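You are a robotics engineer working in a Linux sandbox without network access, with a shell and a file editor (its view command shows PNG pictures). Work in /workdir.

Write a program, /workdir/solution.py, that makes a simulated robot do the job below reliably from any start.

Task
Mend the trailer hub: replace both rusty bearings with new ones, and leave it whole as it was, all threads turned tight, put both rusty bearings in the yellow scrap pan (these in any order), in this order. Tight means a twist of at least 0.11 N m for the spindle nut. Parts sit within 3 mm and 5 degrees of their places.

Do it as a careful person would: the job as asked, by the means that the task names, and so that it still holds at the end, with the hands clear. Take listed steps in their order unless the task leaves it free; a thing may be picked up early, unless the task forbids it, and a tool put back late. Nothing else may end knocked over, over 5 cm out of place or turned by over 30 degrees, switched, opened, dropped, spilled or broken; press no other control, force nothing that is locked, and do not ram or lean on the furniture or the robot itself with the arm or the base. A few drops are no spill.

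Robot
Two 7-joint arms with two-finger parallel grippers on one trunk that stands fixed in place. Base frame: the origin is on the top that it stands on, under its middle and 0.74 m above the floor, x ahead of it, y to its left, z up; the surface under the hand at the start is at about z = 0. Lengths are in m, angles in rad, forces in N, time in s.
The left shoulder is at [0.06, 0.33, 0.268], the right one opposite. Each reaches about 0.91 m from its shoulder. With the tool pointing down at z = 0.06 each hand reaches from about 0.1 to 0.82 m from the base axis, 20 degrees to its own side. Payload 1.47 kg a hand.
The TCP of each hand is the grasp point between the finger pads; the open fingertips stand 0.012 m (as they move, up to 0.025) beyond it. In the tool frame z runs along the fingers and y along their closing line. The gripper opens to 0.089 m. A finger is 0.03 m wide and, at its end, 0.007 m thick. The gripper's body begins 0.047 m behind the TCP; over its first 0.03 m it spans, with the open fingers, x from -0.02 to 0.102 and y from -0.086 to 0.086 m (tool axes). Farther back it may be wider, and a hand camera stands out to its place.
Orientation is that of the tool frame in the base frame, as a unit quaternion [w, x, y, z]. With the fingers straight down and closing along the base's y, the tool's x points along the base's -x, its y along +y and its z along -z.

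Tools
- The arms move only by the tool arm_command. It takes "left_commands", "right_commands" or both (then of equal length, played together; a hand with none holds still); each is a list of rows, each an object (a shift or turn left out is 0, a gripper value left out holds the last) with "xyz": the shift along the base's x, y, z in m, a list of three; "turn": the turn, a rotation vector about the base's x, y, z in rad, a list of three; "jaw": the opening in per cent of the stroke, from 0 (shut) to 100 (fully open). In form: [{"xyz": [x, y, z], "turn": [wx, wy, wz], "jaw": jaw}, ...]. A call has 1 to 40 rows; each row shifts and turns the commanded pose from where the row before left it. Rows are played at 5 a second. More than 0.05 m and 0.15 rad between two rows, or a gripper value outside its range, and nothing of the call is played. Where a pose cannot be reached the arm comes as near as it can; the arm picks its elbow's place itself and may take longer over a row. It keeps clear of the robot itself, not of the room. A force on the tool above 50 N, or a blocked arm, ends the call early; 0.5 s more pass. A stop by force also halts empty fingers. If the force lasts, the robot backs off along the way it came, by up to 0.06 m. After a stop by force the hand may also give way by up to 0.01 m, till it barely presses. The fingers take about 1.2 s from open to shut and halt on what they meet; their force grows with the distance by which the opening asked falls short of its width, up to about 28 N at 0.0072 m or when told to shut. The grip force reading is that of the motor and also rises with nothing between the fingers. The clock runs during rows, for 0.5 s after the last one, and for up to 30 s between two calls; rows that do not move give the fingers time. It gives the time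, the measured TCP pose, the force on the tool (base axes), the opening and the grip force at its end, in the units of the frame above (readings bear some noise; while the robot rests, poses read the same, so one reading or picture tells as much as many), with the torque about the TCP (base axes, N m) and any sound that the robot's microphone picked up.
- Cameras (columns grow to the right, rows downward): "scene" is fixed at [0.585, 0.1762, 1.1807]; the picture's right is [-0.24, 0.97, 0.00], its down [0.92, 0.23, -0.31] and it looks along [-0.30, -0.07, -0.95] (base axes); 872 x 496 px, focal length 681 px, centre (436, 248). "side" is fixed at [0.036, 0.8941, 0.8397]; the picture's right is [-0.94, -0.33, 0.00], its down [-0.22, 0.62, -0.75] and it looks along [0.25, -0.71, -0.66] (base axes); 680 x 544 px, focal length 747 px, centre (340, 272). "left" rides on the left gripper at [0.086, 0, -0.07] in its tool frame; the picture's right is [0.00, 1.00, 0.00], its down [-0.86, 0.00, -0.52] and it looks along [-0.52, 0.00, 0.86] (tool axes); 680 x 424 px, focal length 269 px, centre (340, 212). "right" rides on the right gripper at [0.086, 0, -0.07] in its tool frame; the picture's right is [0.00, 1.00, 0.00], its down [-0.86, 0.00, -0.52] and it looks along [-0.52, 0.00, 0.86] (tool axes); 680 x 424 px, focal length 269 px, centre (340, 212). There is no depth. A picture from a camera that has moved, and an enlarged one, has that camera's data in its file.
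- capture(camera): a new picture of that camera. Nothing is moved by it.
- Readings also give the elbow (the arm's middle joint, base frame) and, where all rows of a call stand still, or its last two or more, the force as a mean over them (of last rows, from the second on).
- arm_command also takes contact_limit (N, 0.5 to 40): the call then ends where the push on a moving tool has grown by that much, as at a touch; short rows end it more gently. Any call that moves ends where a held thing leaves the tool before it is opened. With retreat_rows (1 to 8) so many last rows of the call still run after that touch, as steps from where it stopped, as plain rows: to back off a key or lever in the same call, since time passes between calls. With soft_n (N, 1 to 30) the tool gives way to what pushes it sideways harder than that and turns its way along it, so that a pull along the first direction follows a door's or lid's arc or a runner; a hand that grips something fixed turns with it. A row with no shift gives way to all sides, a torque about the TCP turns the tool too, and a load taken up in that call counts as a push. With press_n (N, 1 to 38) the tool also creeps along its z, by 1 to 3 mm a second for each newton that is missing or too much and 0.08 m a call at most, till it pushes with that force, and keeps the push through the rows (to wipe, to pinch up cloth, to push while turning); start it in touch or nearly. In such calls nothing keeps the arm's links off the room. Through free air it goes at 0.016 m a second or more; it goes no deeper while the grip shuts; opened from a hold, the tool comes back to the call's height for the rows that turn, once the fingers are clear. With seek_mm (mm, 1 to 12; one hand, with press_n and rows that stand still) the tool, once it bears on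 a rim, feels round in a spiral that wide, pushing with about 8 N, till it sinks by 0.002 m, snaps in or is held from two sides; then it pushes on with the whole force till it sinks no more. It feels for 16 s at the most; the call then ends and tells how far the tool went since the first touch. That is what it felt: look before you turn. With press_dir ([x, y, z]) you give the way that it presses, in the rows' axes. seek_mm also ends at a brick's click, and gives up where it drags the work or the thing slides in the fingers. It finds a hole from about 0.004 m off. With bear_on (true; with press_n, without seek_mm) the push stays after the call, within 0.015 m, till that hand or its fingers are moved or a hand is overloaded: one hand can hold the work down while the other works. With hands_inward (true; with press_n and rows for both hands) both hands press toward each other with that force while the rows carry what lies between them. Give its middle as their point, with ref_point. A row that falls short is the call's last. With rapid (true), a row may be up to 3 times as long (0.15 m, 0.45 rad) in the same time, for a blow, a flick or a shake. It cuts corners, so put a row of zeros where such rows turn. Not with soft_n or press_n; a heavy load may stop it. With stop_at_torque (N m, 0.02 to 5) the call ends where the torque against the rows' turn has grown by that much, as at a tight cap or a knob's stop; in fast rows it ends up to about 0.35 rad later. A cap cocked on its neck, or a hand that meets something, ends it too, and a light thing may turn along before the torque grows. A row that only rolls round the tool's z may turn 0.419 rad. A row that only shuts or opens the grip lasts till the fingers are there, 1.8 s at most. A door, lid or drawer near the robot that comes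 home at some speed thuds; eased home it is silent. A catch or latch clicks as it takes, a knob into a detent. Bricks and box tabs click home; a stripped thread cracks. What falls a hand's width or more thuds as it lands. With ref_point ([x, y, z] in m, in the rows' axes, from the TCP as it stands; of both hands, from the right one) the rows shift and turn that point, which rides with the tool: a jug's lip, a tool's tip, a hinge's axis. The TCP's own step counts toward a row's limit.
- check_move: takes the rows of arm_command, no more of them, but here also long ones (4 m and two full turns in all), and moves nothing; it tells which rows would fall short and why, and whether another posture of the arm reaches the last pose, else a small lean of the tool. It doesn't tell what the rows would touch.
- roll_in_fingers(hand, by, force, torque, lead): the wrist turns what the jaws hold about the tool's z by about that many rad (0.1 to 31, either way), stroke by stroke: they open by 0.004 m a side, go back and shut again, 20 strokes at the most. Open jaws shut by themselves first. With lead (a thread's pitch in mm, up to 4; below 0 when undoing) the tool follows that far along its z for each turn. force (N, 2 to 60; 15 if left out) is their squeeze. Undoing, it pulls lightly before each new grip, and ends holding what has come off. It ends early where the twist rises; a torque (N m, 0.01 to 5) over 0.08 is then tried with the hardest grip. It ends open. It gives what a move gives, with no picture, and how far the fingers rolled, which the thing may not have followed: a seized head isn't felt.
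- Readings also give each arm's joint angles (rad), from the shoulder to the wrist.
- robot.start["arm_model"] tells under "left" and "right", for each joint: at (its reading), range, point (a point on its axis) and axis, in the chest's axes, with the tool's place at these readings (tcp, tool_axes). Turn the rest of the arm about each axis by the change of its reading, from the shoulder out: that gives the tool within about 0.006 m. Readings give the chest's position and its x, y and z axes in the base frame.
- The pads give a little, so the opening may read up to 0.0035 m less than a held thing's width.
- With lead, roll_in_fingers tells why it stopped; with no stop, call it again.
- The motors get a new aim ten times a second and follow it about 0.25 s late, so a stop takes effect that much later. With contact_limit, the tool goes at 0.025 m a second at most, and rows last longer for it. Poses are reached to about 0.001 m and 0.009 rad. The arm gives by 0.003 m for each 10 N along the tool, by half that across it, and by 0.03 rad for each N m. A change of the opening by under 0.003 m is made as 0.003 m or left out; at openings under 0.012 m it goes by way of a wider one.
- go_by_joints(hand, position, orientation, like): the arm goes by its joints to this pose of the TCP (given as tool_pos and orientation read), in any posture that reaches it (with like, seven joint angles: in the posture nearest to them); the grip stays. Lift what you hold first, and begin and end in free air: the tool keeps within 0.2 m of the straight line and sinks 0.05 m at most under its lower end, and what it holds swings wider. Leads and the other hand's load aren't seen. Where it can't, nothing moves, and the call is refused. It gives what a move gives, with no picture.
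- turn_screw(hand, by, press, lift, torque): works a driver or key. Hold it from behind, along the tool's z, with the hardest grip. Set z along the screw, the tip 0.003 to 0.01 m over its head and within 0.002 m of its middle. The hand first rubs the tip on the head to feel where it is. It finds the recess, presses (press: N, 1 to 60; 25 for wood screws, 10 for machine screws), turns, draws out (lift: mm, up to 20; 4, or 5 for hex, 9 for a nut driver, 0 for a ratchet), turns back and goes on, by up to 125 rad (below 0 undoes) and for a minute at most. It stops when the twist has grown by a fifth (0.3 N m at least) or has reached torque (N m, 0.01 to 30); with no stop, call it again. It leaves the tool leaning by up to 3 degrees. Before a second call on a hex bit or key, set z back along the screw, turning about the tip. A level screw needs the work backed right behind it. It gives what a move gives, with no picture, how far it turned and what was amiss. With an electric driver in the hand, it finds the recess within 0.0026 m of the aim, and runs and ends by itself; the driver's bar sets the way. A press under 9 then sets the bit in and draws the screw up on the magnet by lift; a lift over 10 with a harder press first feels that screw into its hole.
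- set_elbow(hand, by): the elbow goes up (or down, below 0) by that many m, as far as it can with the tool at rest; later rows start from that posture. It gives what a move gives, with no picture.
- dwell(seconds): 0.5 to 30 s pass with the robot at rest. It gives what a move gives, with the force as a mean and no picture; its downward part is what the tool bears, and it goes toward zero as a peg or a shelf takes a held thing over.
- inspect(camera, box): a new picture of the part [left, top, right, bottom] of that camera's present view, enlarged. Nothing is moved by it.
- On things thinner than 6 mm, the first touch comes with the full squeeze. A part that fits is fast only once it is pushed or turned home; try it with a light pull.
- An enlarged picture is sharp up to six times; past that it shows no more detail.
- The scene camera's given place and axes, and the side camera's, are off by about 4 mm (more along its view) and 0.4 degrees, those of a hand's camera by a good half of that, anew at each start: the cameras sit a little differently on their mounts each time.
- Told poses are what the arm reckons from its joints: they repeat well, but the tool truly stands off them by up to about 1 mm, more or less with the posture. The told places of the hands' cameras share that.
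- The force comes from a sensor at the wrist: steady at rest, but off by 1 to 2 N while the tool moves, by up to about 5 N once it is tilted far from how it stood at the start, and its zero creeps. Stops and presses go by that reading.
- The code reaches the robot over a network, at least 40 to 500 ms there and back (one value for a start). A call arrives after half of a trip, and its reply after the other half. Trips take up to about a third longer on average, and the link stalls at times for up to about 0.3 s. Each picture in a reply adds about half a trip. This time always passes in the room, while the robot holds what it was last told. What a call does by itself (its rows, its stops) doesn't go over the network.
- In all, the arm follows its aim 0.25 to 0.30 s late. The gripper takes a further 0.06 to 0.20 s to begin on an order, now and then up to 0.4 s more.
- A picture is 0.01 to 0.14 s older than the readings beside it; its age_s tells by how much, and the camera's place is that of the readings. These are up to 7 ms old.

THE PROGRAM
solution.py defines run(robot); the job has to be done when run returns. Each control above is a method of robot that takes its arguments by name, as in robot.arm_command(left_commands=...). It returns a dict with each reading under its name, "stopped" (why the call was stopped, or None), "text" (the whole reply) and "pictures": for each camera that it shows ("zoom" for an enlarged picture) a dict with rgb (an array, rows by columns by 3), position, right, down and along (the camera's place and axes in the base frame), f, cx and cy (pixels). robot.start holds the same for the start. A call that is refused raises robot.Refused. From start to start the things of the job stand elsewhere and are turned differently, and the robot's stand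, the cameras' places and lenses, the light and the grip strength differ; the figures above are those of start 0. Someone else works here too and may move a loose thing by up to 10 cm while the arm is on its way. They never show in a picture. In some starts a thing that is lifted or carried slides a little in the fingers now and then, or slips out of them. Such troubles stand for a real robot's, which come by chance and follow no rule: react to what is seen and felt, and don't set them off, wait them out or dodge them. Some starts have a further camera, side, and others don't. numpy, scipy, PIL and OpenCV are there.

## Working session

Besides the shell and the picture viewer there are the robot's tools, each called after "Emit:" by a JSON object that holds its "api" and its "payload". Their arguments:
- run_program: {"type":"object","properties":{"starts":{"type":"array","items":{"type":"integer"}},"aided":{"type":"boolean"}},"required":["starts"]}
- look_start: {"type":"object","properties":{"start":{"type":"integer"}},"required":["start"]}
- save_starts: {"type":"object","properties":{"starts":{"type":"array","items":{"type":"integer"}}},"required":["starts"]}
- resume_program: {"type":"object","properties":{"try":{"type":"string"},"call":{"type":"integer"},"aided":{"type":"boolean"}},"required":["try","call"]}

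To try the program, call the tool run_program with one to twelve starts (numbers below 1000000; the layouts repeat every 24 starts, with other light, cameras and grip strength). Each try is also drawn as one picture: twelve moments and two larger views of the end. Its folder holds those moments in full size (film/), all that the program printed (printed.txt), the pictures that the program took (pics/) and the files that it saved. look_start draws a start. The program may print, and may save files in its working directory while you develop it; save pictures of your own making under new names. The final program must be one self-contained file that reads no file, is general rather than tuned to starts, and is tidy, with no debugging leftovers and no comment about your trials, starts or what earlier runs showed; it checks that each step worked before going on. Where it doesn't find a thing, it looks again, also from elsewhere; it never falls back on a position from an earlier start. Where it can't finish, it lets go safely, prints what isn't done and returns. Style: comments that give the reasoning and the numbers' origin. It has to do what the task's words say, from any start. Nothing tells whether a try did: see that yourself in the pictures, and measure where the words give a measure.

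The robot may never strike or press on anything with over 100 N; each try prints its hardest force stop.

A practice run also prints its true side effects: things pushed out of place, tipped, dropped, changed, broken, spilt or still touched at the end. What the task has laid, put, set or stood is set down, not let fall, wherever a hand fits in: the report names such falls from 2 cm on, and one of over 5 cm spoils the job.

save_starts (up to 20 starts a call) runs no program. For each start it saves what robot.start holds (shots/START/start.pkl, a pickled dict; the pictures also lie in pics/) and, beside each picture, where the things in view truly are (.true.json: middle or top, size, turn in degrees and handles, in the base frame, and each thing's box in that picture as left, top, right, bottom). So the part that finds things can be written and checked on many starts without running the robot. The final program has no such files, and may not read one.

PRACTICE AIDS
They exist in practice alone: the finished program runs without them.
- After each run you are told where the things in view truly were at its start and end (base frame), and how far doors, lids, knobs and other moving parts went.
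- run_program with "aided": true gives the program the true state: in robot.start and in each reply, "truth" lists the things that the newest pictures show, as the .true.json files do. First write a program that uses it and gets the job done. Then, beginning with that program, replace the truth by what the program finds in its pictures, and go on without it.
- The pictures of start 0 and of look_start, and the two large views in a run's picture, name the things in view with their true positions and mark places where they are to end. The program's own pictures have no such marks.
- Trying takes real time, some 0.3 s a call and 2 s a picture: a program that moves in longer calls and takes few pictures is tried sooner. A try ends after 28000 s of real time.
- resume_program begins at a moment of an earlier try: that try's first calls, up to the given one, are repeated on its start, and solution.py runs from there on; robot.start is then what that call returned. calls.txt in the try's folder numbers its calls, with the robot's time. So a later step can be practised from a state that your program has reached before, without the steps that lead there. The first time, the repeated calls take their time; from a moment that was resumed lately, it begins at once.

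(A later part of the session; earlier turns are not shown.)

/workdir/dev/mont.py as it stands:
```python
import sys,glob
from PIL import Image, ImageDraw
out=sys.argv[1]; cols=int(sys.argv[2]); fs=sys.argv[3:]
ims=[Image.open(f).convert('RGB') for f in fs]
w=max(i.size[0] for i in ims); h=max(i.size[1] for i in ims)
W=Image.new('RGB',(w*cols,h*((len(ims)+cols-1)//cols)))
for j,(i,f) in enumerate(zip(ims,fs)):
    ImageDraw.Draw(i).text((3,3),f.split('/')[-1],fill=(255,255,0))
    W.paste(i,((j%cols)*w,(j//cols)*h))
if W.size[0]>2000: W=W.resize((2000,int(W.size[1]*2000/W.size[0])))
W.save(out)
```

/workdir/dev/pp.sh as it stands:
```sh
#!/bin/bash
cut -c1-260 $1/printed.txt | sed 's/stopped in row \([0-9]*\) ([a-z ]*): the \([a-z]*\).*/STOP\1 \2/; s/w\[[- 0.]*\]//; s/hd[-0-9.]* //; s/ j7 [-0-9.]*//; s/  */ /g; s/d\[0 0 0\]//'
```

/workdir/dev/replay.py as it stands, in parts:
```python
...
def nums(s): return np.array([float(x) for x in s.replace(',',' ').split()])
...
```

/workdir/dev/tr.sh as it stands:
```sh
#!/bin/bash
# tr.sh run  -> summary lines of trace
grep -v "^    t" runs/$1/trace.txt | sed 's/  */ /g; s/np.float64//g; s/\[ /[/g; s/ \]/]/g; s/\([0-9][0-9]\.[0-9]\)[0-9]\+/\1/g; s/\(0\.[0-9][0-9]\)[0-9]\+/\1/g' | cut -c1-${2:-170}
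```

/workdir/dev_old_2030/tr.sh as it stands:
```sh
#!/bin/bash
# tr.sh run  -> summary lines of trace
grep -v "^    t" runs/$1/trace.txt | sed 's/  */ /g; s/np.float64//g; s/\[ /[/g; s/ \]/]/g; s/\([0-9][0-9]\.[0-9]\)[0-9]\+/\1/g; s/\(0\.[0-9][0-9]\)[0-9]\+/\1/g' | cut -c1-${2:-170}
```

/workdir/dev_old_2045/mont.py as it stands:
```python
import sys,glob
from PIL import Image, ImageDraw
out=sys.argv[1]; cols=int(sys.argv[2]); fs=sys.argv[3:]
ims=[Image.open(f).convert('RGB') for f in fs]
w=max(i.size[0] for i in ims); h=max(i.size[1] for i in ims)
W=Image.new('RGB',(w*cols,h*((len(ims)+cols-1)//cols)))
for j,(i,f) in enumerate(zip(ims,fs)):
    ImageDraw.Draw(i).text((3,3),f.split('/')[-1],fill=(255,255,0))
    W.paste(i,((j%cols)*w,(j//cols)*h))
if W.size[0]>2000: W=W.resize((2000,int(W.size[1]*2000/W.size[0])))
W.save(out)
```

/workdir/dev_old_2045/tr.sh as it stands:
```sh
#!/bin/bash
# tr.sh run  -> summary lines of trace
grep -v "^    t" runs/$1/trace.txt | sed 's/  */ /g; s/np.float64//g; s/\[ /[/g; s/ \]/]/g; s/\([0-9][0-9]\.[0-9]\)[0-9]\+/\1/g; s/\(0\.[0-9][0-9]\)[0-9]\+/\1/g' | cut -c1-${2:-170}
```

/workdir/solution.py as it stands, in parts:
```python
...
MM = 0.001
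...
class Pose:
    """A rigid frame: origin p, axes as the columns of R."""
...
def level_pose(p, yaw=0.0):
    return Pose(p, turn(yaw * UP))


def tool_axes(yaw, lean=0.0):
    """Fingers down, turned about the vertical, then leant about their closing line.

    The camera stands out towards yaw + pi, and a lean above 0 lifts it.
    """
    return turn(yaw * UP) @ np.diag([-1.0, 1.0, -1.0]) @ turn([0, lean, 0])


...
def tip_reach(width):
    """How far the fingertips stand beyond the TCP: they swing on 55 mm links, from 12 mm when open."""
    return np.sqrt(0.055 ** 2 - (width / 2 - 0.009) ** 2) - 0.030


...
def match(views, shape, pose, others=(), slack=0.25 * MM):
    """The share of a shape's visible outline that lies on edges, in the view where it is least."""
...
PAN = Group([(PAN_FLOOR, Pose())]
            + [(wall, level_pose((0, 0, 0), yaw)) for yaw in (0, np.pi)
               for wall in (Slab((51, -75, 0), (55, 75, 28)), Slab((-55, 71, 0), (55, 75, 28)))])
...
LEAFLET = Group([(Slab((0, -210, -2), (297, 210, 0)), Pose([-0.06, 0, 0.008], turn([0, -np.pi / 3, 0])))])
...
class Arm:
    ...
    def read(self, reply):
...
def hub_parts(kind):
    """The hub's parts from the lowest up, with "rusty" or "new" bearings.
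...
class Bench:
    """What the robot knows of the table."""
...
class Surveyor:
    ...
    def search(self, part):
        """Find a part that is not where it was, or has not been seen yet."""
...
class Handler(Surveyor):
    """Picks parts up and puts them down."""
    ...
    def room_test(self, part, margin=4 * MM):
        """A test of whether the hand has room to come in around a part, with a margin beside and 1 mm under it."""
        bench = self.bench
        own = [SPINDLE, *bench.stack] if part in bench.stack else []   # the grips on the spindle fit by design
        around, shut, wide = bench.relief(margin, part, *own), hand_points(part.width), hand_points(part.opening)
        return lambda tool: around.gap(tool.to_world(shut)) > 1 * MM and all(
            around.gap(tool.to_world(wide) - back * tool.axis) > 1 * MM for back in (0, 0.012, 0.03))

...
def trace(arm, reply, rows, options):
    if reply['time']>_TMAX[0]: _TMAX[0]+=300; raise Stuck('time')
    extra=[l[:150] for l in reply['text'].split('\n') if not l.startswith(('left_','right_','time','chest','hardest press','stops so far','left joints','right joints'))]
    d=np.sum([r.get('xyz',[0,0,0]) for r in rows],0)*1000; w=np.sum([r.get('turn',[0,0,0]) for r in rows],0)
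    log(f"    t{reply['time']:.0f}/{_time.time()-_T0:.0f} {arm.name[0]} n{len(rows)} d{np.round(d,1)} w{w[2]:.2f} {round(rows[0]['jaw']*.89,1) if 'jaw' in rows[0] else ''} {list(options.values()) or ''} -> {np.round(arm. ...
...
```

```bash
cd /workdir; grep -n "CONFIRM washer\|CONFIRM dust\|CONFIRM spindle" runs/034_start74/trace.txt | head; cat dev/pics_at.sh; grep -n -B3 "CONFIRM washer \[274.6" runs/034_start74/trace.txt | head -8 | cut -c1-200; dev/tr.sh 034_start74 200 | tail -30; dev/tr.sh 034_start76 200 | grep -B3 -A1 "not where it was" | head -40
```

```text
239:CONFIRM spindle nut [320.232 -22.811  24.499] [ 0.297 -0.367 -0.001] 0.77
276:CONFIRM washer [278.611 -61.461  19.987] [-0.659  0.583 -0.013] 0.88
662:CONFIRM washer [278.37  -61.659  20.064] [-0.241 -0.198  0.077] 0.88
720:CONFIRM washer [274.668  88.191  19.993] [ 0.194 -0.526 -0.007] 0.0
742:CONFIRM washer [274.451  88.078  20.003] [ 0.023 -0.715  0.003] 0.0
764:CONFIRM washer [274.859  88.313  19.988] [ 0.508 -0.317 -0.012] 0.0
786:CONFIRM washer [274.557  88.314  19.985] [ 0.183 -0.497 -0.015] 0.0
809:CONFIRM washer [274.678  88.048  19.996] [ 0.056 -0.397 -0.004] 0.0
#!/bin/bash
# pics_at.sh run t0 t1 -> picture files taken between robot times
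paste <(awk '($4=="inspect"||$4=="capture"){print $2}' runs/$1/calls.txt) <(ls runs/$1/pics | grep png | grep -v "^000" | sort -n) | awk -v a=$2 -v b=$3 -v r=$1 '$1>=a && $1<=b {print "runs/" r "/pics/" $2}'
717-    t1438/2327 l n17 d[ 2.1 -6.4 11.2] w1.57   -> [273.5  87.9 120.2] hd2.61 F[-0.2  0.3  0.4] T0.0 w50.9 j[ 0.1 -0.4  0.7  2.7  0.4  0.8  0. ] 
718-    t1441/2329 l n6 d[  1.    0.8 -51.7] w0.00  [8] -> [274.3  88.4  69.2] hd2.61 F[-0.2 -0.2  0.6] T0.01 w50.9 j[ 0.1 -0.2  0.8  2.8  0.3  0.6  0.1] 
719-    t1442/2330 l n1 d[0 0 0] w0.00 51.0  -> [274.5  88.3  69.5] hd2.61 F[-0.2 -0.1  0.6] T0.01 w50.9 j[ 0.1 -0.2  0.8  2.8  0.3  0.6  0.1] 
720:CONFIRM washer [274.668  88.191  19.993] [ 0.194 -0.526 -0.007] 0.0
--
806-    t1653/2557 l n16 d[ 0.1 -1.3 11.1] w1.56   -> [274.7  88.8 120.3] hd2.60 F[-0.5  0.2  0.2] T0.01 w50.9 j[-0.5 -1.1  1.2  2.6  1.1  1.3 -0.5] 
807-    t1656/2559 l n6 d[ -0.1  -0.4 -51.8] w0.00  [8] -> [274.7  87.5  69. ] hd2.60 F[-0.5  0.2  0.4] T0.02 w50.9 j[-0.5 -1.1  1.4  2.6  1.2  1.2 -0.5] 
808-    t1657/2560 l n1 d[0 0 0] w0.00 51.0  -> [274.6  87.5  68.9] hd2.60 F[-0.6  0.1  0.3] T0.02 w50.9 j[-0.5 -1.1  1.4  2.7  1.2  1.2 -0.5] 
CONFIRM washer [274.8 88.3 19.9] [0.50 -0.31 -0.01] 0.0
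TROUBLE the washer is not where it was
REVIEW dust cap [-2. 8. 0.] 0.83
REVIEW spindle nut [-2. 7. 0.] 0.58
REVIEW rusty outer bearing [-2. 8. 0.] 0.89
REVIEW rusty inner bearing [-2. 7. 0.] 0.89
ON SPINDLE? washer 0.53 0.45 140.0
STAND [239.7 251.0] 0.48 [('new outer bearing', (128.0), -0.27, 0.72)]
 CHOSE left [0.27 0.08 0.09] yaw 2.62 tilt 0.0 cost 0.01
 CHOSE left [0.27 0.08 0.10] yaw 1.05 tilt 0.0 cost 0.38
EXAMINED washer [274.3 88.6 20.] [274.3 88.8 19.7] tilt 0.04 score 0.51 rust 0.22
 CHOSE left [0.27 0.08 0.04] yaw 2.63 tilt 0.0 cost 0.01
CONFIRM washer [274.5 88.3 19.9] [0.18 -0.49 -0.01] 0.0
TROUBLE the washer is not where it was
REVIEW dust cap [-2. 8. 0.] 0.84
REVIEW spindle nut [-2. 7. 0.] 0.59
REVIEW rusty outer bearing [-2. 8. 0.] 0.87
REVIEW rusty inner bearing [-2. 7. 0.] 0.89
ON SPINDLE? washer 0.55 0.37 140.0
STAND [239.6 250.8] 0.46 [('new outer bearing', (128.0), -0.27, 0.7)]
 CHOSE left [0.27 0.08 0.09] yaw 2.62 tilt 0.0 cost 0.01
 CHOSE left [0.27 0.08 0.10] yaw 1.05 tilt 0.0 cost 0.38
EXAMINED washer [274.3 88.8 20.] [274.6 88.4 20.6] tilt 0.05 score 0.49 rust 0.22
 CHOSE left [0.27 0.08 0.04] yaw 2.6 tilt 0.0 cost 0.01
CONFIRM washer [274.6 88.0 19.9] [0.05 -0.39 -0.00] 0.0
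TROUBLE the washer is not where it was
REVIEW dust cap [-2. 8. 0.] 0.84
REVIEW spindle nut [-2. 7. 0.] 0.57
REVIEW rusty outer bearing [-2. 8. 0.] 0.87
REVIEW rusty inner bearing [-2. 7. 0.] 0.88
 check left [0.16 -0.27 0.03] 0.14 0.79 left hand would fall short: row 27, 28, 29, 30 (row 27: the arm would meet the other arm; short by 0.01 m and 0.08 rad; another posture of the arm reaches the l
 CHOSE left [0.15 -0.27 0.03] yaw -2.81 tilt 0.67 cost 4.6
CONFIRM new outer bearing [161.7 -284.0 19.0] [0.62 -7.354 -0.08] 0.23
TROUBLE the new outer bearing is not where it was
REVIEW dust cap [-5. 0. 0.] 0.8
--
EXAMINED new outer bearing [161.0 -276.6 24.] [160.1 -276.8 18.6] tilt 0.63 score 0.38 rust 0.0
 CHOSE right [0.15 -0.27 0.03] yaw -2.77 tilt 0.5 cost 3.41
CONFIRM new outer bearing [160.2 -276.8 18.7] [0.10 -0.03 0.02] 0.21
TROUBLE the new outer bearing is not where it was
REVIEW dust cap [-5. 0. 0.] 0.81
--
EXAMINED new outer bearing [160.1 -276.8 24.] [160.2 -276.8 18.6] tilt 0.63 score 0.33 rust 0.0
 CHOSE right [0.15 -0.27 0.03] yaw -2.77 tilt 0.5 cost 3.41
CONFIRM new outer bearing [159.9 -276.9 18.7] [-0.25 -0.06 0.02] 0.27
TROUBLE the new outer bearing is not where it was
REVIEW dust cap [-5. 0. 0.] 0.81
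```

```bash
cd /workdir; f=$(dev/pics_at.sh 034_start74 1441 1444); echo $f; dev/tr.sh 034_start76 260 | grep -n "" | sed -n '/DROP new outer\|new outer bearing left/,+75p' | head -120; grep -n -B2 "CONFIRM new outer bearing \[ *1[56]" runs/034_start76/trace.txt | cut -c1-160
```

```text
runs/034_start74/pics/705_zoom.png runs/034_start74/pics/706_scene.png
254:DROP new outer bearing [256.4 171.5 160.6]
255:TROUBLE dropped on purpose
256: TRUTH new blue bearing (0.26, 0.14, 0.02) 43.0 3
257:REVIEW dust cap [-5. 0. 0.] 0.8
258:REVIEW spindle nut [-5. 0. 0.] 0.61
259:REVIEW washer [-4. 0. 0.] 0.86
260:REVIEW rusty outer bearing [-4. 0. 0.] 0.85
261:REVIEW rusty inner bearing [-4. 1. 0.] 0.91
262:ON SPINDLE? new outer bearing 0.43 0.35 128.0
263:STAND [239.8 250.2] 0.5 [('hub body', (100.0), 3.12, 0.74)]
264: CHOSE left [0.26 0.15 0.11] yaw 2.09 tilt 0.3 cost 0.31
265: CHOSE left [0.30 0.17 0.14] yaw 3.14 tilt 0.0 cost 0.64
266:EXAMINED new outer bearing [256.4 171.5 34.] [262.3 148.3 24.3] tilt 0.04 score 0.78 rust 0.0
267: CHOSE left [0.26 0.14 0.04] yaw 1.58 tilt 0.0 cost 0.55
268:CONFIRM new outer bearing [263.1 147.8 24.4] [0.81 -0.48 0.14] 0.8
269: CHOSE left [0.32 -0.06 0.04] yaw 1.58 tilt 0.05 cost 0.62
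270:CONFIRM new outer bearing [321.9 -60.6 25.9] [0.53 -0.36 -0.01] 0.78
271: CHOSE left [0.32 -0.06 0.05] yaw 2.11 tilt 0.0 cost 0.0
272:CONFIRM new outer bearing [321.5 -60.0 25.8] [-0.32 0.64 -0.09] 0.86
273: CHOSE left [0.24 0.25 0.20] yaw 2.63 tilt 0.0 cost 0.72
274:HOLD new outer bearing [-0.43 -0.13 0.42] 0.78 tilt -0.0 at [239.3 250.4 179.1]
275: TRUTH new blue bearing (0.24, 0.25, 0.17) 75.0 0
276:SANK new outer bearing True -0.6
277:STAND [240.2 250.1] 0.44 [('new outer bearing', (128.0), 0.54, 0.64)]
278:ON SPINDLE? new outer bearing 0.82 0.12 128.0
279: TRUTH new blue bearing (0.24, 0.25, 0.12) 75.0 0
280:STEP fitting the washer
281:STAND [240.1 249.9] 0.42 [('new outer bearing', (128.0), 0.54, 0.61)]
282: ABSENT washer 0.43 0.34
283: CHOSE left [0.26 -0.02 0.04] yaw 2.08 tilt 0.0 cost 0.0
284:CONFIRM washer [260.9 -19.9 19.9] [0.33 -0.10 0.04] 0.8
285: CHOSE left [0.24 0.25 0.19] yaw 2.61 tilt 0.0 cost 0.66
286:HOLD washer [-0.20 0.02 0.30] 0.69 tilt -0.00 at [239.4 250.3 172.2]
287: TRUTH thrust washer (0.24, 0.25, 0.17) -60.0 0
288:SANK washer True -0.3
289:STAND [240.2 250.2] 0.49 [('washer', (140.0), -2.63, 0.67)]
290:ON SPINDLE? washer 0.68 0.04 140.0
291: TRUTH hub body (0.24, 0.25, 0.1) -1.0 0
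292: TRUTH thrust washer (0.24, 0.25, 0.14) -60.0 0
293:STEP fitting the spindle nut
294:STAND [240.4 250.2] 0.47 [('washer', (140.0), -2.63, 0.67)]
295: ABSENT spindle nut 0.16 0.28
296: CHOSE left [0.34 0.09 0.04] yaw 2.48 tilt 0.0 cost 0.0
297:CONFIRM spindle nut [341.9 99.0 24.6] [0.00 -0.30 0.10] 0.78
298: CHOSE left [0.24 0.25 0.19] yaw 2.75 tilt 0.0 cost 0.65
299:HOLD spindle nut [0.02 -0.00 0.4] 0.68 tilt -0.01 at [240.4 250.4 177.0]
300: TRUTH spindle nut (0.24, 0.25, 0.17) -53.0 0
301:SANK spindle nut True 7.8
302:TURNED -1.05 158.7 False [-0.7 0.1 3.5] 0.01
303:TURNED -1.05 158.3 False [-0.8 0.4 3.4] 0.0
304:ON THREAD? 6.3
305:TURNED -2.97 157.4 False [0.3 -0.7 0.4] 0.01
306:TURNED -2.98 156.4 False [-2.4 1.7 0.9] 0.02
307:TURNED -2.97 155.5 False [1. -0.1 -1.9] -0.01
308:TURNED -2.97 154.5 False [-2.5 -3.2 1.1] 0.04
309:TURNED -2.96 153.6 False [1.5 -0.5 -2.1] 0.0
310:TURNED -2.98 152.7 False [-0.3 0.3 0.7] -0.01
311:TURNED -2.98 151.7 False [-2.3 -0.3 0.6] 0.02
312:TURNED -2.98 151.0 False [0. -0.2 0.3] 0.0
313:STAND [239.9 250.3] 0.29 [('spindle nut', (151.0), 3.03, 0.64)]
314:TURNED -1.04 151.0 False [-0.5 0.6 0.1] 0.03
315:STAND [240.0 250.4] 0.31 [('spindle nut', (151.0), 1.95, 0.6)]
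316:TURNED -0.23 151.0 True [0.7 0.2 0.] -0.04
317:TIGHTEN 0.09 [0.9 -0.2 -0.2] 2.759
318:TIGHTEN 0.09 [0.6 -0.2 -0.1] 2.743
319:TIGHTEN 0.05 [-0.9 0.7 0.5] 2.729
320:TIGHTEN 0.08 [-0.3 0.6 0.4] 2.712
321:TIGHTEN 0.07 [0.1 0.2 0.1] 2.696
322:TIGHTEN 0.13 [0. 0.1 0.1] 2.682
323:TIGHTEN 0.07 [-0.8 0.9 0.2] 2.665
324:TIGHTEN 0.1 [-0.9 0.8 0.] 2.657
325:TIGHTEN 0.09 [-0.8 0.8 -0.1] 2.64
326:TIGHTEN 0.09 [0.5 0.3 -0.2] 2.626
327:TIGHTEN 0.1 [-0.6 0.7 0.2] 2.611
328:TIGHTEN 0.19 [0.9 0. -0.1] 2.597
329:STAND [240.2 250.5] 0.32 [('spindle nut', (151.0), 1.52, 0.52)]
592-    t1257/1935 l n4 d[  1.4   1.4 -35.9] w0.00  [8] -> [ 181.1 -245.1   97.2] hd-2.81 F[ 0.4  0.2 -0.3] T-0.02 w73.7 j[0.7 0.5 0.6 2.  0.7 0.5 0.9] 
593-    t1259/1936 l n1 d[0 0 0] w0.00 56.0  -> [ 181.1 -245.    97.3] hd-2.81 F[ 0.3  0.2 -0.2] T-0.01 w55.5 j[0.7 0.5 0.6 2.  0.7 0.5 0.9] 
594:CONFIRM new outer bearing [ 161.712 -284.015   19.091] [ 0.621 -7.354 -0.083] 0.23
--
617-    t1335/2028 r n4 d[  0.3   0.4 -33. ] w0.00  [8] -> [ 171.2 -250.5   95.5] hd-2.78 F[ 1.1 -0.1  0.4] T-0.06 w88.9 j[ 0.1 -0.7  0.8  2.9  0.3  1.3  0.1] 
618-    t1336/2029 r n1 d[0 0 0] w0.00 56.0  -> [ 171.2 -250.2   95.7] hd-2.77 F[ 1.1 -0.3  0.5] T-0.07 w55.9 j[ 0.1 -0.7  0.8  2.9  0.3  1.3  0.1] 
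619:CONFIRM new outer bearing [ 160.269 -276.872   18.71 ] [ 0.107 -0.039  0.029] 0.21
--
641-    t1404/2096 r n4 d[ -0.2   0.3 -37. ] w0.00  [8] -> [ 170.7 -250.2   95.7] hd-2.77 F[0.9 0.1 0.7] T-0.04 w55.9 j[ 0.1 -0.7  0.8  2.9  0.3  1.3  0.1] 
642-    t1405/2097 r n1 d[0 0 0] w0.00 56.0  -> [ 170.7 -250.3   95.6] hd-2.77 F[0.8 0.1 0.6] T-0.03 w55.9 j[ 0.1 -0.7  0.8  2.9  0.3  1.3  0.1] 
643:CONFIRM new outer bearing [ 159.992 -276.912   18.714] [-0.254 -0.067  0.025] 0.27
--
665-    t1477/2184 r n4 d[ -0.3   0.2 -36.4] w0.00  [8] -> [ 170.4 -251.2   96.1] hd-2.77 F[0.7 0.1 0.8] T-0.03 w55.9 j[ 0.2 -0.7  0.7  2.9  0.3  1.3  0.1] 
666-    t1478/2184 r n1 d[0 0 0] w0.00 56.0  -> [ 170.5 -251.1   96.3] hd-2.77 F[0.5 0.1 0.6] T-0.02 w55.9 j[ 0.2 -0.7  0.7  2.9  0.3  1.3  0.1] 
667:CONFIRM new outer bearing [ 160.379 -276.658   18.73 ] [0.517 0.218 0.108] 0.3
```

```bash
cd /workdir; a=$(dev/pics_at.sh 034_start76 1336 1338 | head -1); b=$(dev/pics_at.sh 034_start76 1259 1261| head -1); c=$(dev/pics_at.sh 034_start76 1478 1480| head -1); python3 dev/mont.py /tmp/m.png 2 runs/034_start74/pics/705_zoom.png $b $a $c; dev/tr.sh 034_start76 260 | grep -n "" | sed -n '185,253p'
```

```text
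185: ABSENT hub body 0.03 0.46
186: CHOSE left [0.22 0.08 0.06] yaw 2.8 tilt 0.0 cost 0.04
187:CONFIRM hub body [221.3 80.5 43.7] [-0.14 -0.13 -0.12] 0.64
188: CHOSE left [0.23 0.25 0.21] yaw -1.58 tilt 0.0 cost 1.12
189:HOLD hub body [-0.70 -1.129 0.58] 0.54 tilt -0.00 at [237.9 248.6 196.5]
190: TRUTH hub body (0.23, 0.25, 0.19) -1.0 0
191:SANK hub body True -0.7
192:STAND [240.2 249.8] 0.51 [('hub body', (100.0), 3.12, 0.75)]
193:ON SPINDLE? hub body 0.75 0.02 100.0
194: TRUTH new blue bearing (0.24, 0.25, 0.07) -136.0 0
195: TRUTH brass spacer (0.24, 0.25, 0.10) -103.0 0
196: TRUTH hub body (0.24, 0.25, 0.1) -1.0 0
197:STEP fitting the new outer bearing
198:STAND [240.3 250.0] 0.51 [('hub body', (100.0), 3.12, 0.73)]
199: ABSENT new outer bearing 0.41 0.52
200: check left [0.16 -0.26 0.03] 0.33 0.67 left hand would fall short: row 26, 27, 28, 29, 30 (row 26: the arm would meet the other arm; short by 0.02 m and 0.10 rad; another posture of the arm reaches the last pose)
201: check left [0.16 -0.26 0.04] 0.33 0.67 left hand would fall short: row 26, 27, 28, 29, 30 (row 26: the arm would meet the other arm; short by 0.02 m and 0.10 rad; another posture of the arm reaches the last pose)
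202: check left [0.15 -0.26 0.04] 0.53 0.73 left hand would fall short: row 25, 26, 27, 28, 29, 30 (row 25: the arm would meet the other arm; short by 0.00 m and 0.03 rad; another posture of the arm reaches the last pose)
203: check left [0.16 -0.27 0.03] 0.3 0.83 left hand would fall short: row 27, 28, 29, 30 (row 27: the arm would meet the other arm; short by 0.01 m and 0.07 rad; another posture of the arm reaches the last pose)
204: check left [0.16 -0.26 0.04] 0.48 0.88 left hand would fall short: row 27, 28, 29, 30 (row 27: the arm would meet the other arm; short by 0.01 m and 0.05 rad; another posture of the arm reaches the last pose)
205: check left [0.16 -0.27 0.03] 0.14 0.79 left hand would fall short: row 27, 28, 29, 30 (row 27: the arm would meet the other arm; short by 0.01 m and 0.08 rad; another posture of the arm reaches the last pose)
206: CHOSE left [0.15 -0.27 0.03] yaw -2.81 tilt 0.67 cost 4.6
207:CONFIRM new outer bearing [161.7 -284.0 19.0] [0.62 -7.354 -0.08] 0.23
208:TROUBLE the new outer bearing is not where it was
209:REVIEW dust cap [-5. 0. 0.] 0.8
210:REVIEW spindle nut [-5. 0. 0.] 0.59
211:REVIEW washer [-4. 0. 0.] 0.86
212:REVIEW rusty outer bearing [-4. 0. 0.] 0.85
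213:REVIEW rusty inner bearing [-4. 1. 0.] 0.91
214:ON SPINDLE? new outer bearing 0.42 0.49 128.0
215:STAND [240.1 250.0] 0.51 [('hub body', (100.0), 3.12, 0.75)]
216: CHOSE right [0.22 -0.23 0.11] yaw -2.62 tilt 0.3 cost 1.3
217: CHOSE right [0.22 -0.31 0.11] yaw 2.62 tilt 0.3 cost 0.82
218:EXAMINED new outer bearing [161.0 -276.6 24.] [160.1 -276.8 18.6] tilt 0.63 score 0.38 rust 0.0
219: CHOSE right [0.15 -0.27 0.03] yaw -2.77 tilt 0.5 cost 3.41
220:CONFIRM new outer bearing [160.2 -276.8 18.7] [0.10 -0.03 0.02] 0.21
221:TROUBLE the new outer bearing is not where it was
222:REVIEW dust cap [-5. 0. 0.] 0.81
223:REVIEW spindle nut [-5. 0. 0.] 0.59
224:REVIEW washer [-4. 0. 0.] 0.85
225:REVIEW rusty outer bearing [-4. 0. 0.] 0.85
226:REVIEW rusty inner bearing [-4. 1. 0.] 0.9
227:ON SPINDLE? new outer bearing 0.41 0.55 128.0
228:STAND [240.2 250.0] 0.5 [('hub body', (100.0), 3.12, 0.74)]
229: CHOSE right [0.22 -0.23 0.11] yaw -2.62 tilt 0.3 cost 1.3
230: CHOSE right [0.22 -0.31 0.11] yaw 2.62 tilt 0.3 cost 0.82
231:EXAMINED new outer bearing [160.1 -276.8 24.] [160.2 -276.8 18.6] tilt 0.63 score 0.33 rust 0.0
232: CHOSE right [0.15 -0.27 0.03] yaw -2.77 tilt 0.5 cost 3.41
233:CONFIRM new outer bearing [159.9 -276.9 18.7] [-0.25 -0.06 0.02] 0.27
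234:TROUBLE the new outer bearing is not where it was
235:REVIEW dust cap [-5. 0. 0.] 0.81
236:REVIEW spindle nut [-5. 0. 0.] 0.6
237:REVIEW washer [-4. 0. 0.] 0.86
238:REVIEW rusty outer bearing [-4. 0. 0.] 0.84
239:REVIEW rusty inner bearing [-4. 1. 0.] 0.91
240:ON SPINDLE? new outer bearing 0.41 0.52 128.0
241:STAND [240.3 250.0] 0.5 [('hub body', (100.0), 3.12, 0.74)]
242: CHOSE right [0.22 -0.23 0.11] yaw -2.62 tilt 0.3 cost 1.3
243: CHOSE right [0.22 -0.31 0.11] yaw 2.62 tilt 0.3 cost 0.82
244:EXAMINED new outer bearing [160.2 -276.8 24.] [159.8 -276.8 18.6] tilt 0.62 score 0.32 rust 0.0
245: CHOSE right [0.15 -0.27 0.03] yaw -2.77 tilt 0.5 cost 3.41
246:CONFIRM new outer bearing [160.3 -276.6 18.7] [0.51 0.21 0.10] 0.3
247: CHOSE right [0.30 -0.08 0.05] yaw -2.77 tilt 0.4 cost 0.99
248: CHOSE right [0.30 -0.08 0.10] yaw -2.09 tilt 0.0 cost 0.01
249: CHOSE right [0.30 -0.08 0.10] yaw 2.62 tilt 0.0 cost 0.18
250:EXAMINED new outer bearing [300.9 -81.9 26.] [304.5 -79.9 26.2] tilt 0.00 score 0.77 rust 0.0
251: CHOSE left [0.30 -0.08 0.05] yaw 2.09 tilt 0.0 cost 0.5
252:CONFIRM new outer bearing [303.7 -82.0 25.9] [-0.78 -2.112 -0.00] 0.85
253: CHOSE left [0.24 0.25 0.20] yaw 2.88 tilt 0.0 cost 0.71
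```

View /tmp/m.png

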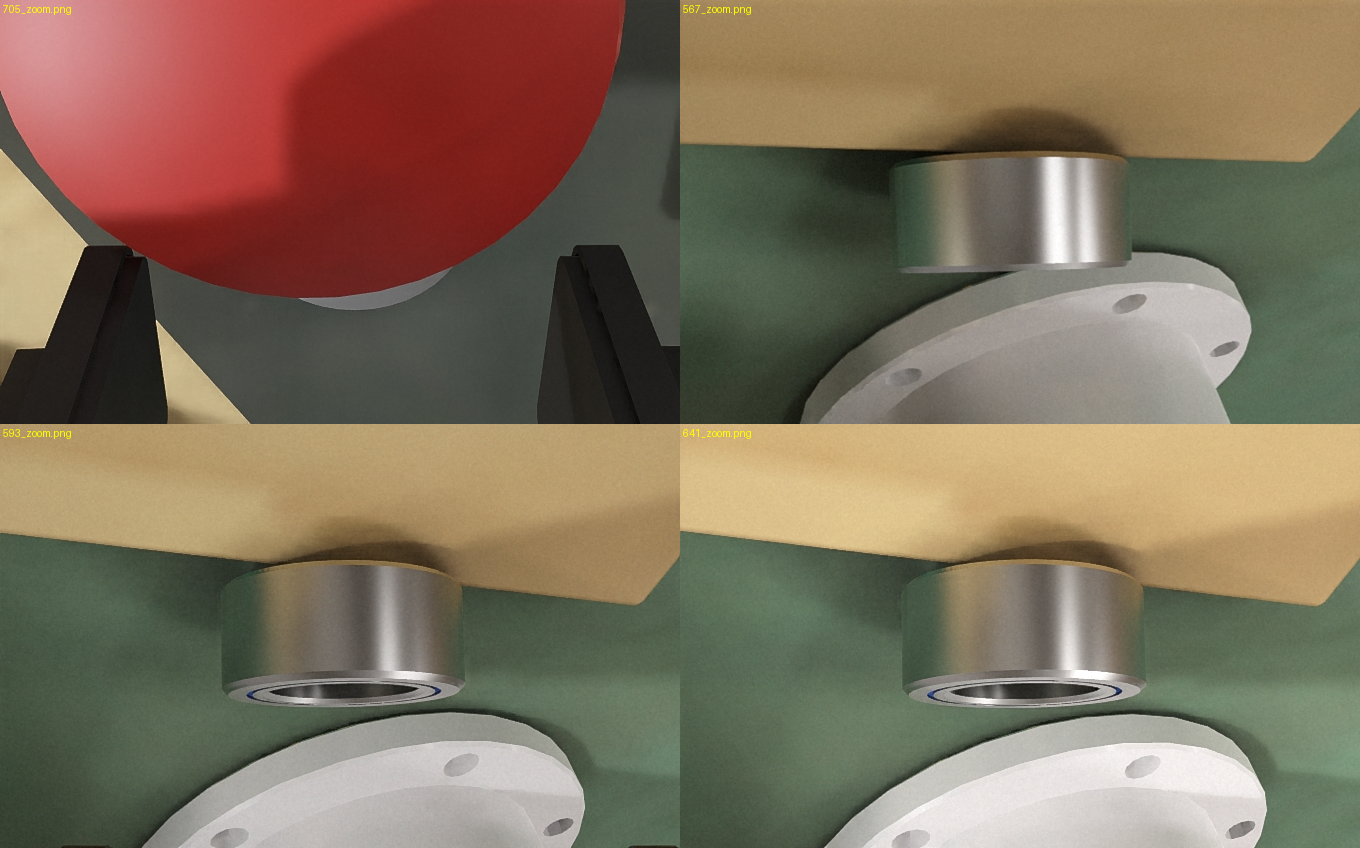

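```bash
cd /workdir; for s in $(seq 72 83); do echo "== $s: $(cat runs/034_start$s/printed.txt | sed 's/Trouble: //' | tr '\n' ' ' | cut -c1-600)"; done; grep -n -B6 -A8 "no way there" runs/034_start74/trace.txt | cut -c1-220; grep -c "ELBOW" runs/034_*/trace.txt; grep -l "leant\|blocked" runs/034_*/trace.txt
```

```text
== 72: dropped on purpose. dropped on purpose. dropped on purpose. dropped on purpose. the spacer is not where it was. the rusty inner bearing left the fingers. there is no room to put the rusty outer bearing down. there is no room to put the rusty outer bearing down. there is no room to put the rusty outer bearing down. there is no room to put the rusty outer bearing down. there is no room to put the rusty outer bearing down. there is no room to put the rusty outer bearing down. Giving up: there is no room to put the rusty outer bearing down. Not done: putting the rusty outer bearing in the pan; a l
== 73: dropped on purpose. the hub body is not where it was. dropped on purpose. The hub is mended and both rusty bearings are in the pan. 
== 74: dropped on purpose. it found no way there; nothing moved. dropped on purpose. the hub body left the fingers. dropped on purpose. the washer is not where it was. the washer is not where it was. the washer is not where it was. the washer is not where it was. the washer is not where it was. Giving up: the washer is not where it was. Not done: fitting the washer; fitting the spindle nut; fitting the dust cap; putting the rusty inner bearing in the pan; putting the rusty outer bearing in the pan; a last look at the pan, with the hands drawn back 
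== 75: the spindle nut left the fingers. dropped on purpose. dropped on purpose. dropped on purpose. the hub body left the fingers. The hub is mended and both rusty bearings are in the pan. 
== 76: dropped on purpose. dropped on purpose. the new outer bearing is not where it was. the new outer bearing is not where it was. the new outer bearing is not where it was. dropped on purpose. dropped on purpose. there is no room to put the rusty outer bearing down. there is no room to put the rusty outer bearing down. there is no room to put the rusty outer bearing down. there is no room to put the rusty outer bearing down. there is no room to put the rusty outer bearing down. there is no room to put the rusty outer bearing down. Giving up: there is no room to put the rusty outer bearing down. No
== 77: dropped on purpose. dropped on purpose. dropped on purpose. the spindle nut is not where it was. The hub is mended and both rusty bearings are in the pan. 
== 78: dropped on purpose. dropped on purpose. dropped on purpose. dropped on purpose. The hub is mended and both rusty bearings are in the pan. 
== 79: dropped on purpose. dropped on purpose. the dust cap left the fingers. The hub is mended and both rusty bearings are in the pan. 
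== 80: dropped on purpose. dropped on purpose. dropped on purpose. dropped on purpose. there is no room to put the rusty outer bearing down. there is no room to put the rusty outer bearing down. there is no room to put the rusty outer bearing down. there is no room to put the rusty outer bearing down. there is no room to put the rusty outer bearing down. there is no room to put the rusty outer bearing down. Giving up: there is no room to put the rusty outer bearing down. Not done: putting the rusty outer bearing in the pan; a last look at the pan, with the hands drawn back 
== 81: the washer left the fingers. the hub body left the fingers. the spacer is not where it was. the spacer left the fingers. the spacer left the fingers. dropped on purpose. The hub is mended and both rusty bearings are in the pan. 
== 82: dropped on purpose. dropped on purpose. the new outer bearing left the fingers. the rusty outer bearing left the fingers. The hub is mended and both rusty bearings are in the pan. 
== 83: dropped on purpose. dropped on purpose. dropped on purpose. dropped on purpose. The hub is mended and both rusty bearings are in the pan. 
429-SANK new inner bearing True -0.6
430-    t856/1497 l n4 d[-0.  -0.   1.7] w0.00   -> [242.9 261.   95.8] hd1.31 F[0.6 0.3 0.7] T-0.06 w40.8 j[ 0.2  0.4 -0.7  2.6 -2.3 -1.1 -0. ] 
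431-    t858/1498 l n1 d[0 0 0] w0.00 56.0  -> [242.9 261.   95.8] hd1.31 F[0.6 0.3 0.4] T-0.07 w56.0 j[ 0.2  0.4 -0.7  2.6 -2.3 -1.1 -0. ] 
432-    t860/1500 l n8 d[ 0.   0.  38.2] w0.00  [8] -> [242.9 261.5 133.8] hd1.31 F[0.6 0.5 0.2] T-0.07 w56.0 j[ 0.2  0.2 -0.8  2.6 -2.4 -1.1  0.2] 
433-    t866/1504 l n30 d[137.1 338.5 266.2] w1.65   -> [361.3 551.9 374.7] hd2.88 F[ 0.5  0.1 -0.1] T-0.02 w56.0 j[-0.6  0.3 -0.2  1.3 -3.  -1.7  2.2] ['left hand out of reach, approached as far as the arm can: row 26 (
434-    t871/1508 l n18 d[-261.3  128.1   25.3] w1.70   -> [100.1 678.9 400.4] hd-1.70 F[ 0.4 -0.1  0.1] T-0.02 w56.0 j[-0.6  0.2 -1.1  1.4 -3.  -1.6  2.9] 
435:TROUBLE it found no way there; nothing moved
436-      TRUTH new blue bearing (0.24, 0.25, 0.076) 106.0 0
437-    t875/1511 l n18 d[279.9 -78.9  -0.4] w-1.44   -> [294.9 623.3 400.5] hd-2.70 F[ 0.2 -0.1  0.2] T-0.01 w56.0 j[-0.6  0.2 -0.4  1.3 -3.1 -1.7  2.6] ['left hand out of reach, approached as far as the arm can: row 13
438-    t878/1514 l n14 d[-194.9   56.7   -0.5] w1.00   -> [ 99.9 680.7 399.9] hd-1.70 F[0.2 0.1 0.3] T-0.01 w56.0 j[-0.9  0.2 -0.7  1.4 -3.  -1.6  3. ] 
439-  JOINTS left [0.101 0.68  0.4  ] [-1.396 -0.396 -0.042  1.936 -0.019  1.599  0.003]
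440-    t889/1520 l n18 d[279.5 -79.7   0. ] w-1.44   -> [379.  600.1 399.9] hd-3.14 F[0.2 0.3 0.1] T-0.02 w56.0 j[-1.  -0.2  0.2  1.7  0.   1.6 -0.7] 
441-REVIEW new outer bearing [-3. 10.  0.] 0.86
442-REVIEW dust cap [-2.  8.  0.] 0.85
443-REVIEW spindle nut [-2.  7.  0.] 0.58
runs/034_start72/trace.txt:1
runs/034_start73/trace.txt:0
runs/034_start74/trace.txt:0
runs/034_start75/trace.txt:0
runs/034_start76/trace.txt:0
runs/034_start77/trace.txt:0
runs/034_start78/trace.txt:0
runs/034_start79/trace.txt:0
runs/034_start80/trace.txt:0
runs/034_start81/trace.txt:1
runs/034_start82/trace.txt:0
runs/034_start83/trace.txt:0
```

```bash
cd /workdir; cat > /tmp/t26.py <<'EOF'
import os,time,pickle,re,glob; os.chdir('/tmp')
exec(open('/workdir/solution.py').read()); exec(open('/workdir/dev/tools.py').read()); exec(open('/workdir/dev/replay.py').read())
seen={}
for f in sorted(glob.glob('/workdir/runs/03*/trace.txt')+glob.glob('/workdir/runs/02[5-9]*/trace.txt')):
    n=int(re.search(r'start(\d+)',f)[1])
    fx={}
    for l in open(f):
        m=re.match(r'FIXTURE (\w+) \[(.*?)\] (\S+)',l)
        if m: fx[globals()[m[1]]]=level_pose(nums(m[2]),float(m[3]))
    if len(fx)==4: seen[n%24]=(n,fx)
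for k,(n,fx) in sorted(seen.items()):
    H=Handler.__new__(Handler); H.bench=Bench(); H.bench.fixtures=fx
    parts=hub_parts('rusty'); a,b=parts[0],parts[3]; pan=fx[PAN]
    out=[]
    for margin in (4,2,0):
        f=H.room_test(b,margin*MM)
        out.append(''.join(str(min(9,sum(f(Pose(pan.p+[0,y,0.013+tip_reach(b.width)-0.006+0.0011],tool_axes(yaw))) for yaw in -np.pi/2+0.13+np.arange(-3,3)*np.pi/12))) for y in np.linspace(-0.04,0.04,9)))
    print(k,n,'pan',pan.p[:2].round(3),'leaflet',fx[LEAFLET].p[:2].round(3),round(fx[LEAFLET].yaw,2),out)
EOF
python3 /tmp/t26.py
```

```text
0 72 pan [ 0.543 -0.171] leaflet [0.511 0.214] -0.16 ['256666000', '266666600', '366666663']
1 73 pan [ 0.541 -0.268] leaflet [0.495 0.238] 0.14 ['246666642', '266666662', '466666664']
2 74 pan [ 0.536 -0.27 ] leaflet [0.51  0.211] 0.1 ['246666642', '266666662', '466666664']
3 75 pan [ 0.539 -0.17 ] leaflet [0.487 0.247] -0.05 ['246666642', '266666662', '466666664']
4 76 pan [ 0.542 -0.267] leaflet [0.479 0.075] 0.05 ['256600000', '266660000', '366666000']
5 77 pan [ 0.541 -0.27 ] leaflet [0.511 0.18 ] -0.22 ['246666642', '266666662', '466666664']
6 78 pan [ 0.538 -0.268] leaflet [0.517 0.209] -0.12 ['246666642', '266666662', '466666664']
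7 79 pan [ 0.541 -0.269] leaflet [0.481 0.187] 0.07 ['256666652', '266666662', '366666663']
8 80 pan [ 0.537 -0.271] leaflet [0.504 0.101] -0.01 ['256666600', '266666660', '366666663']
9 81 pan [ 0.54  -0.221] leaflet [0.479 0.257] 0.01 ['256666652', '266666662', '366666663']
10 82 pan [ 0.54  -0.268] leaflet [0.477 0.173] 0.01 ['246666642', '266666662', '466666664']
11 83 pan [ 0.543 -0.27 ] leaflet [0.522 0.225] -0.11 ['246666642', '266666662', '466666664']
12 60 pan [ 0.536 -0.269] leaflet [0.481 0.112] 0.02 ['256666600', '266666660', '366666663']
13 61 pan [ 0.539 -0.273] leaflet [0.534 0.256] 0.01 ['256666652', '266666662', '366666663']
14 62 pan [ 0.539 -0.271] leaflet [0.494 0.252] 0.14 ['256666652', '266666662', '366666663']
15 63 pan [ 0.541 -0.27 ] leaflet [0.48  0.207] -0.02 ['246666642', '266666662', '466666664']
16 64 pan [ 0.542 -0.266] leaflet [0.525 0.219] -0.1 ['246666642', '266666662', '466666664']
17 65 pan [ 0.536 -0.269] leaflet [0.491 0.22 ] -0.05 ['256666652', '266666662', '366666663']
18 66 pan [ 0.543 -0.169] leaflet [0.485 0.306] 0.01 ['256666652', '266666662', '366666663']
19 67 pan [ 0.542 -0.273] leaflet [0.495 0.193] 0.06 ['256666652', '266666662', '366666663']
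20 68 pan [ 0.538 -0.269] leaflet [0.506 0.136] 0.17 ['256666652', '266666662', '366666663']
21 69 pan [ 0.536 -0.265] leaflet [0.509 0.187] 0.19 ['256666652', '266666662', '366666663']
22 70 pan [ 0.542 -0.267] leaflet [0.509 0.183] -0.1 ['256666652', '266666662', '366666663']
23 71 pan [ 0.535 -0.266] leaflet [0.527 0.169] 0.16 ['246666642', '266666662', '466666664']
```

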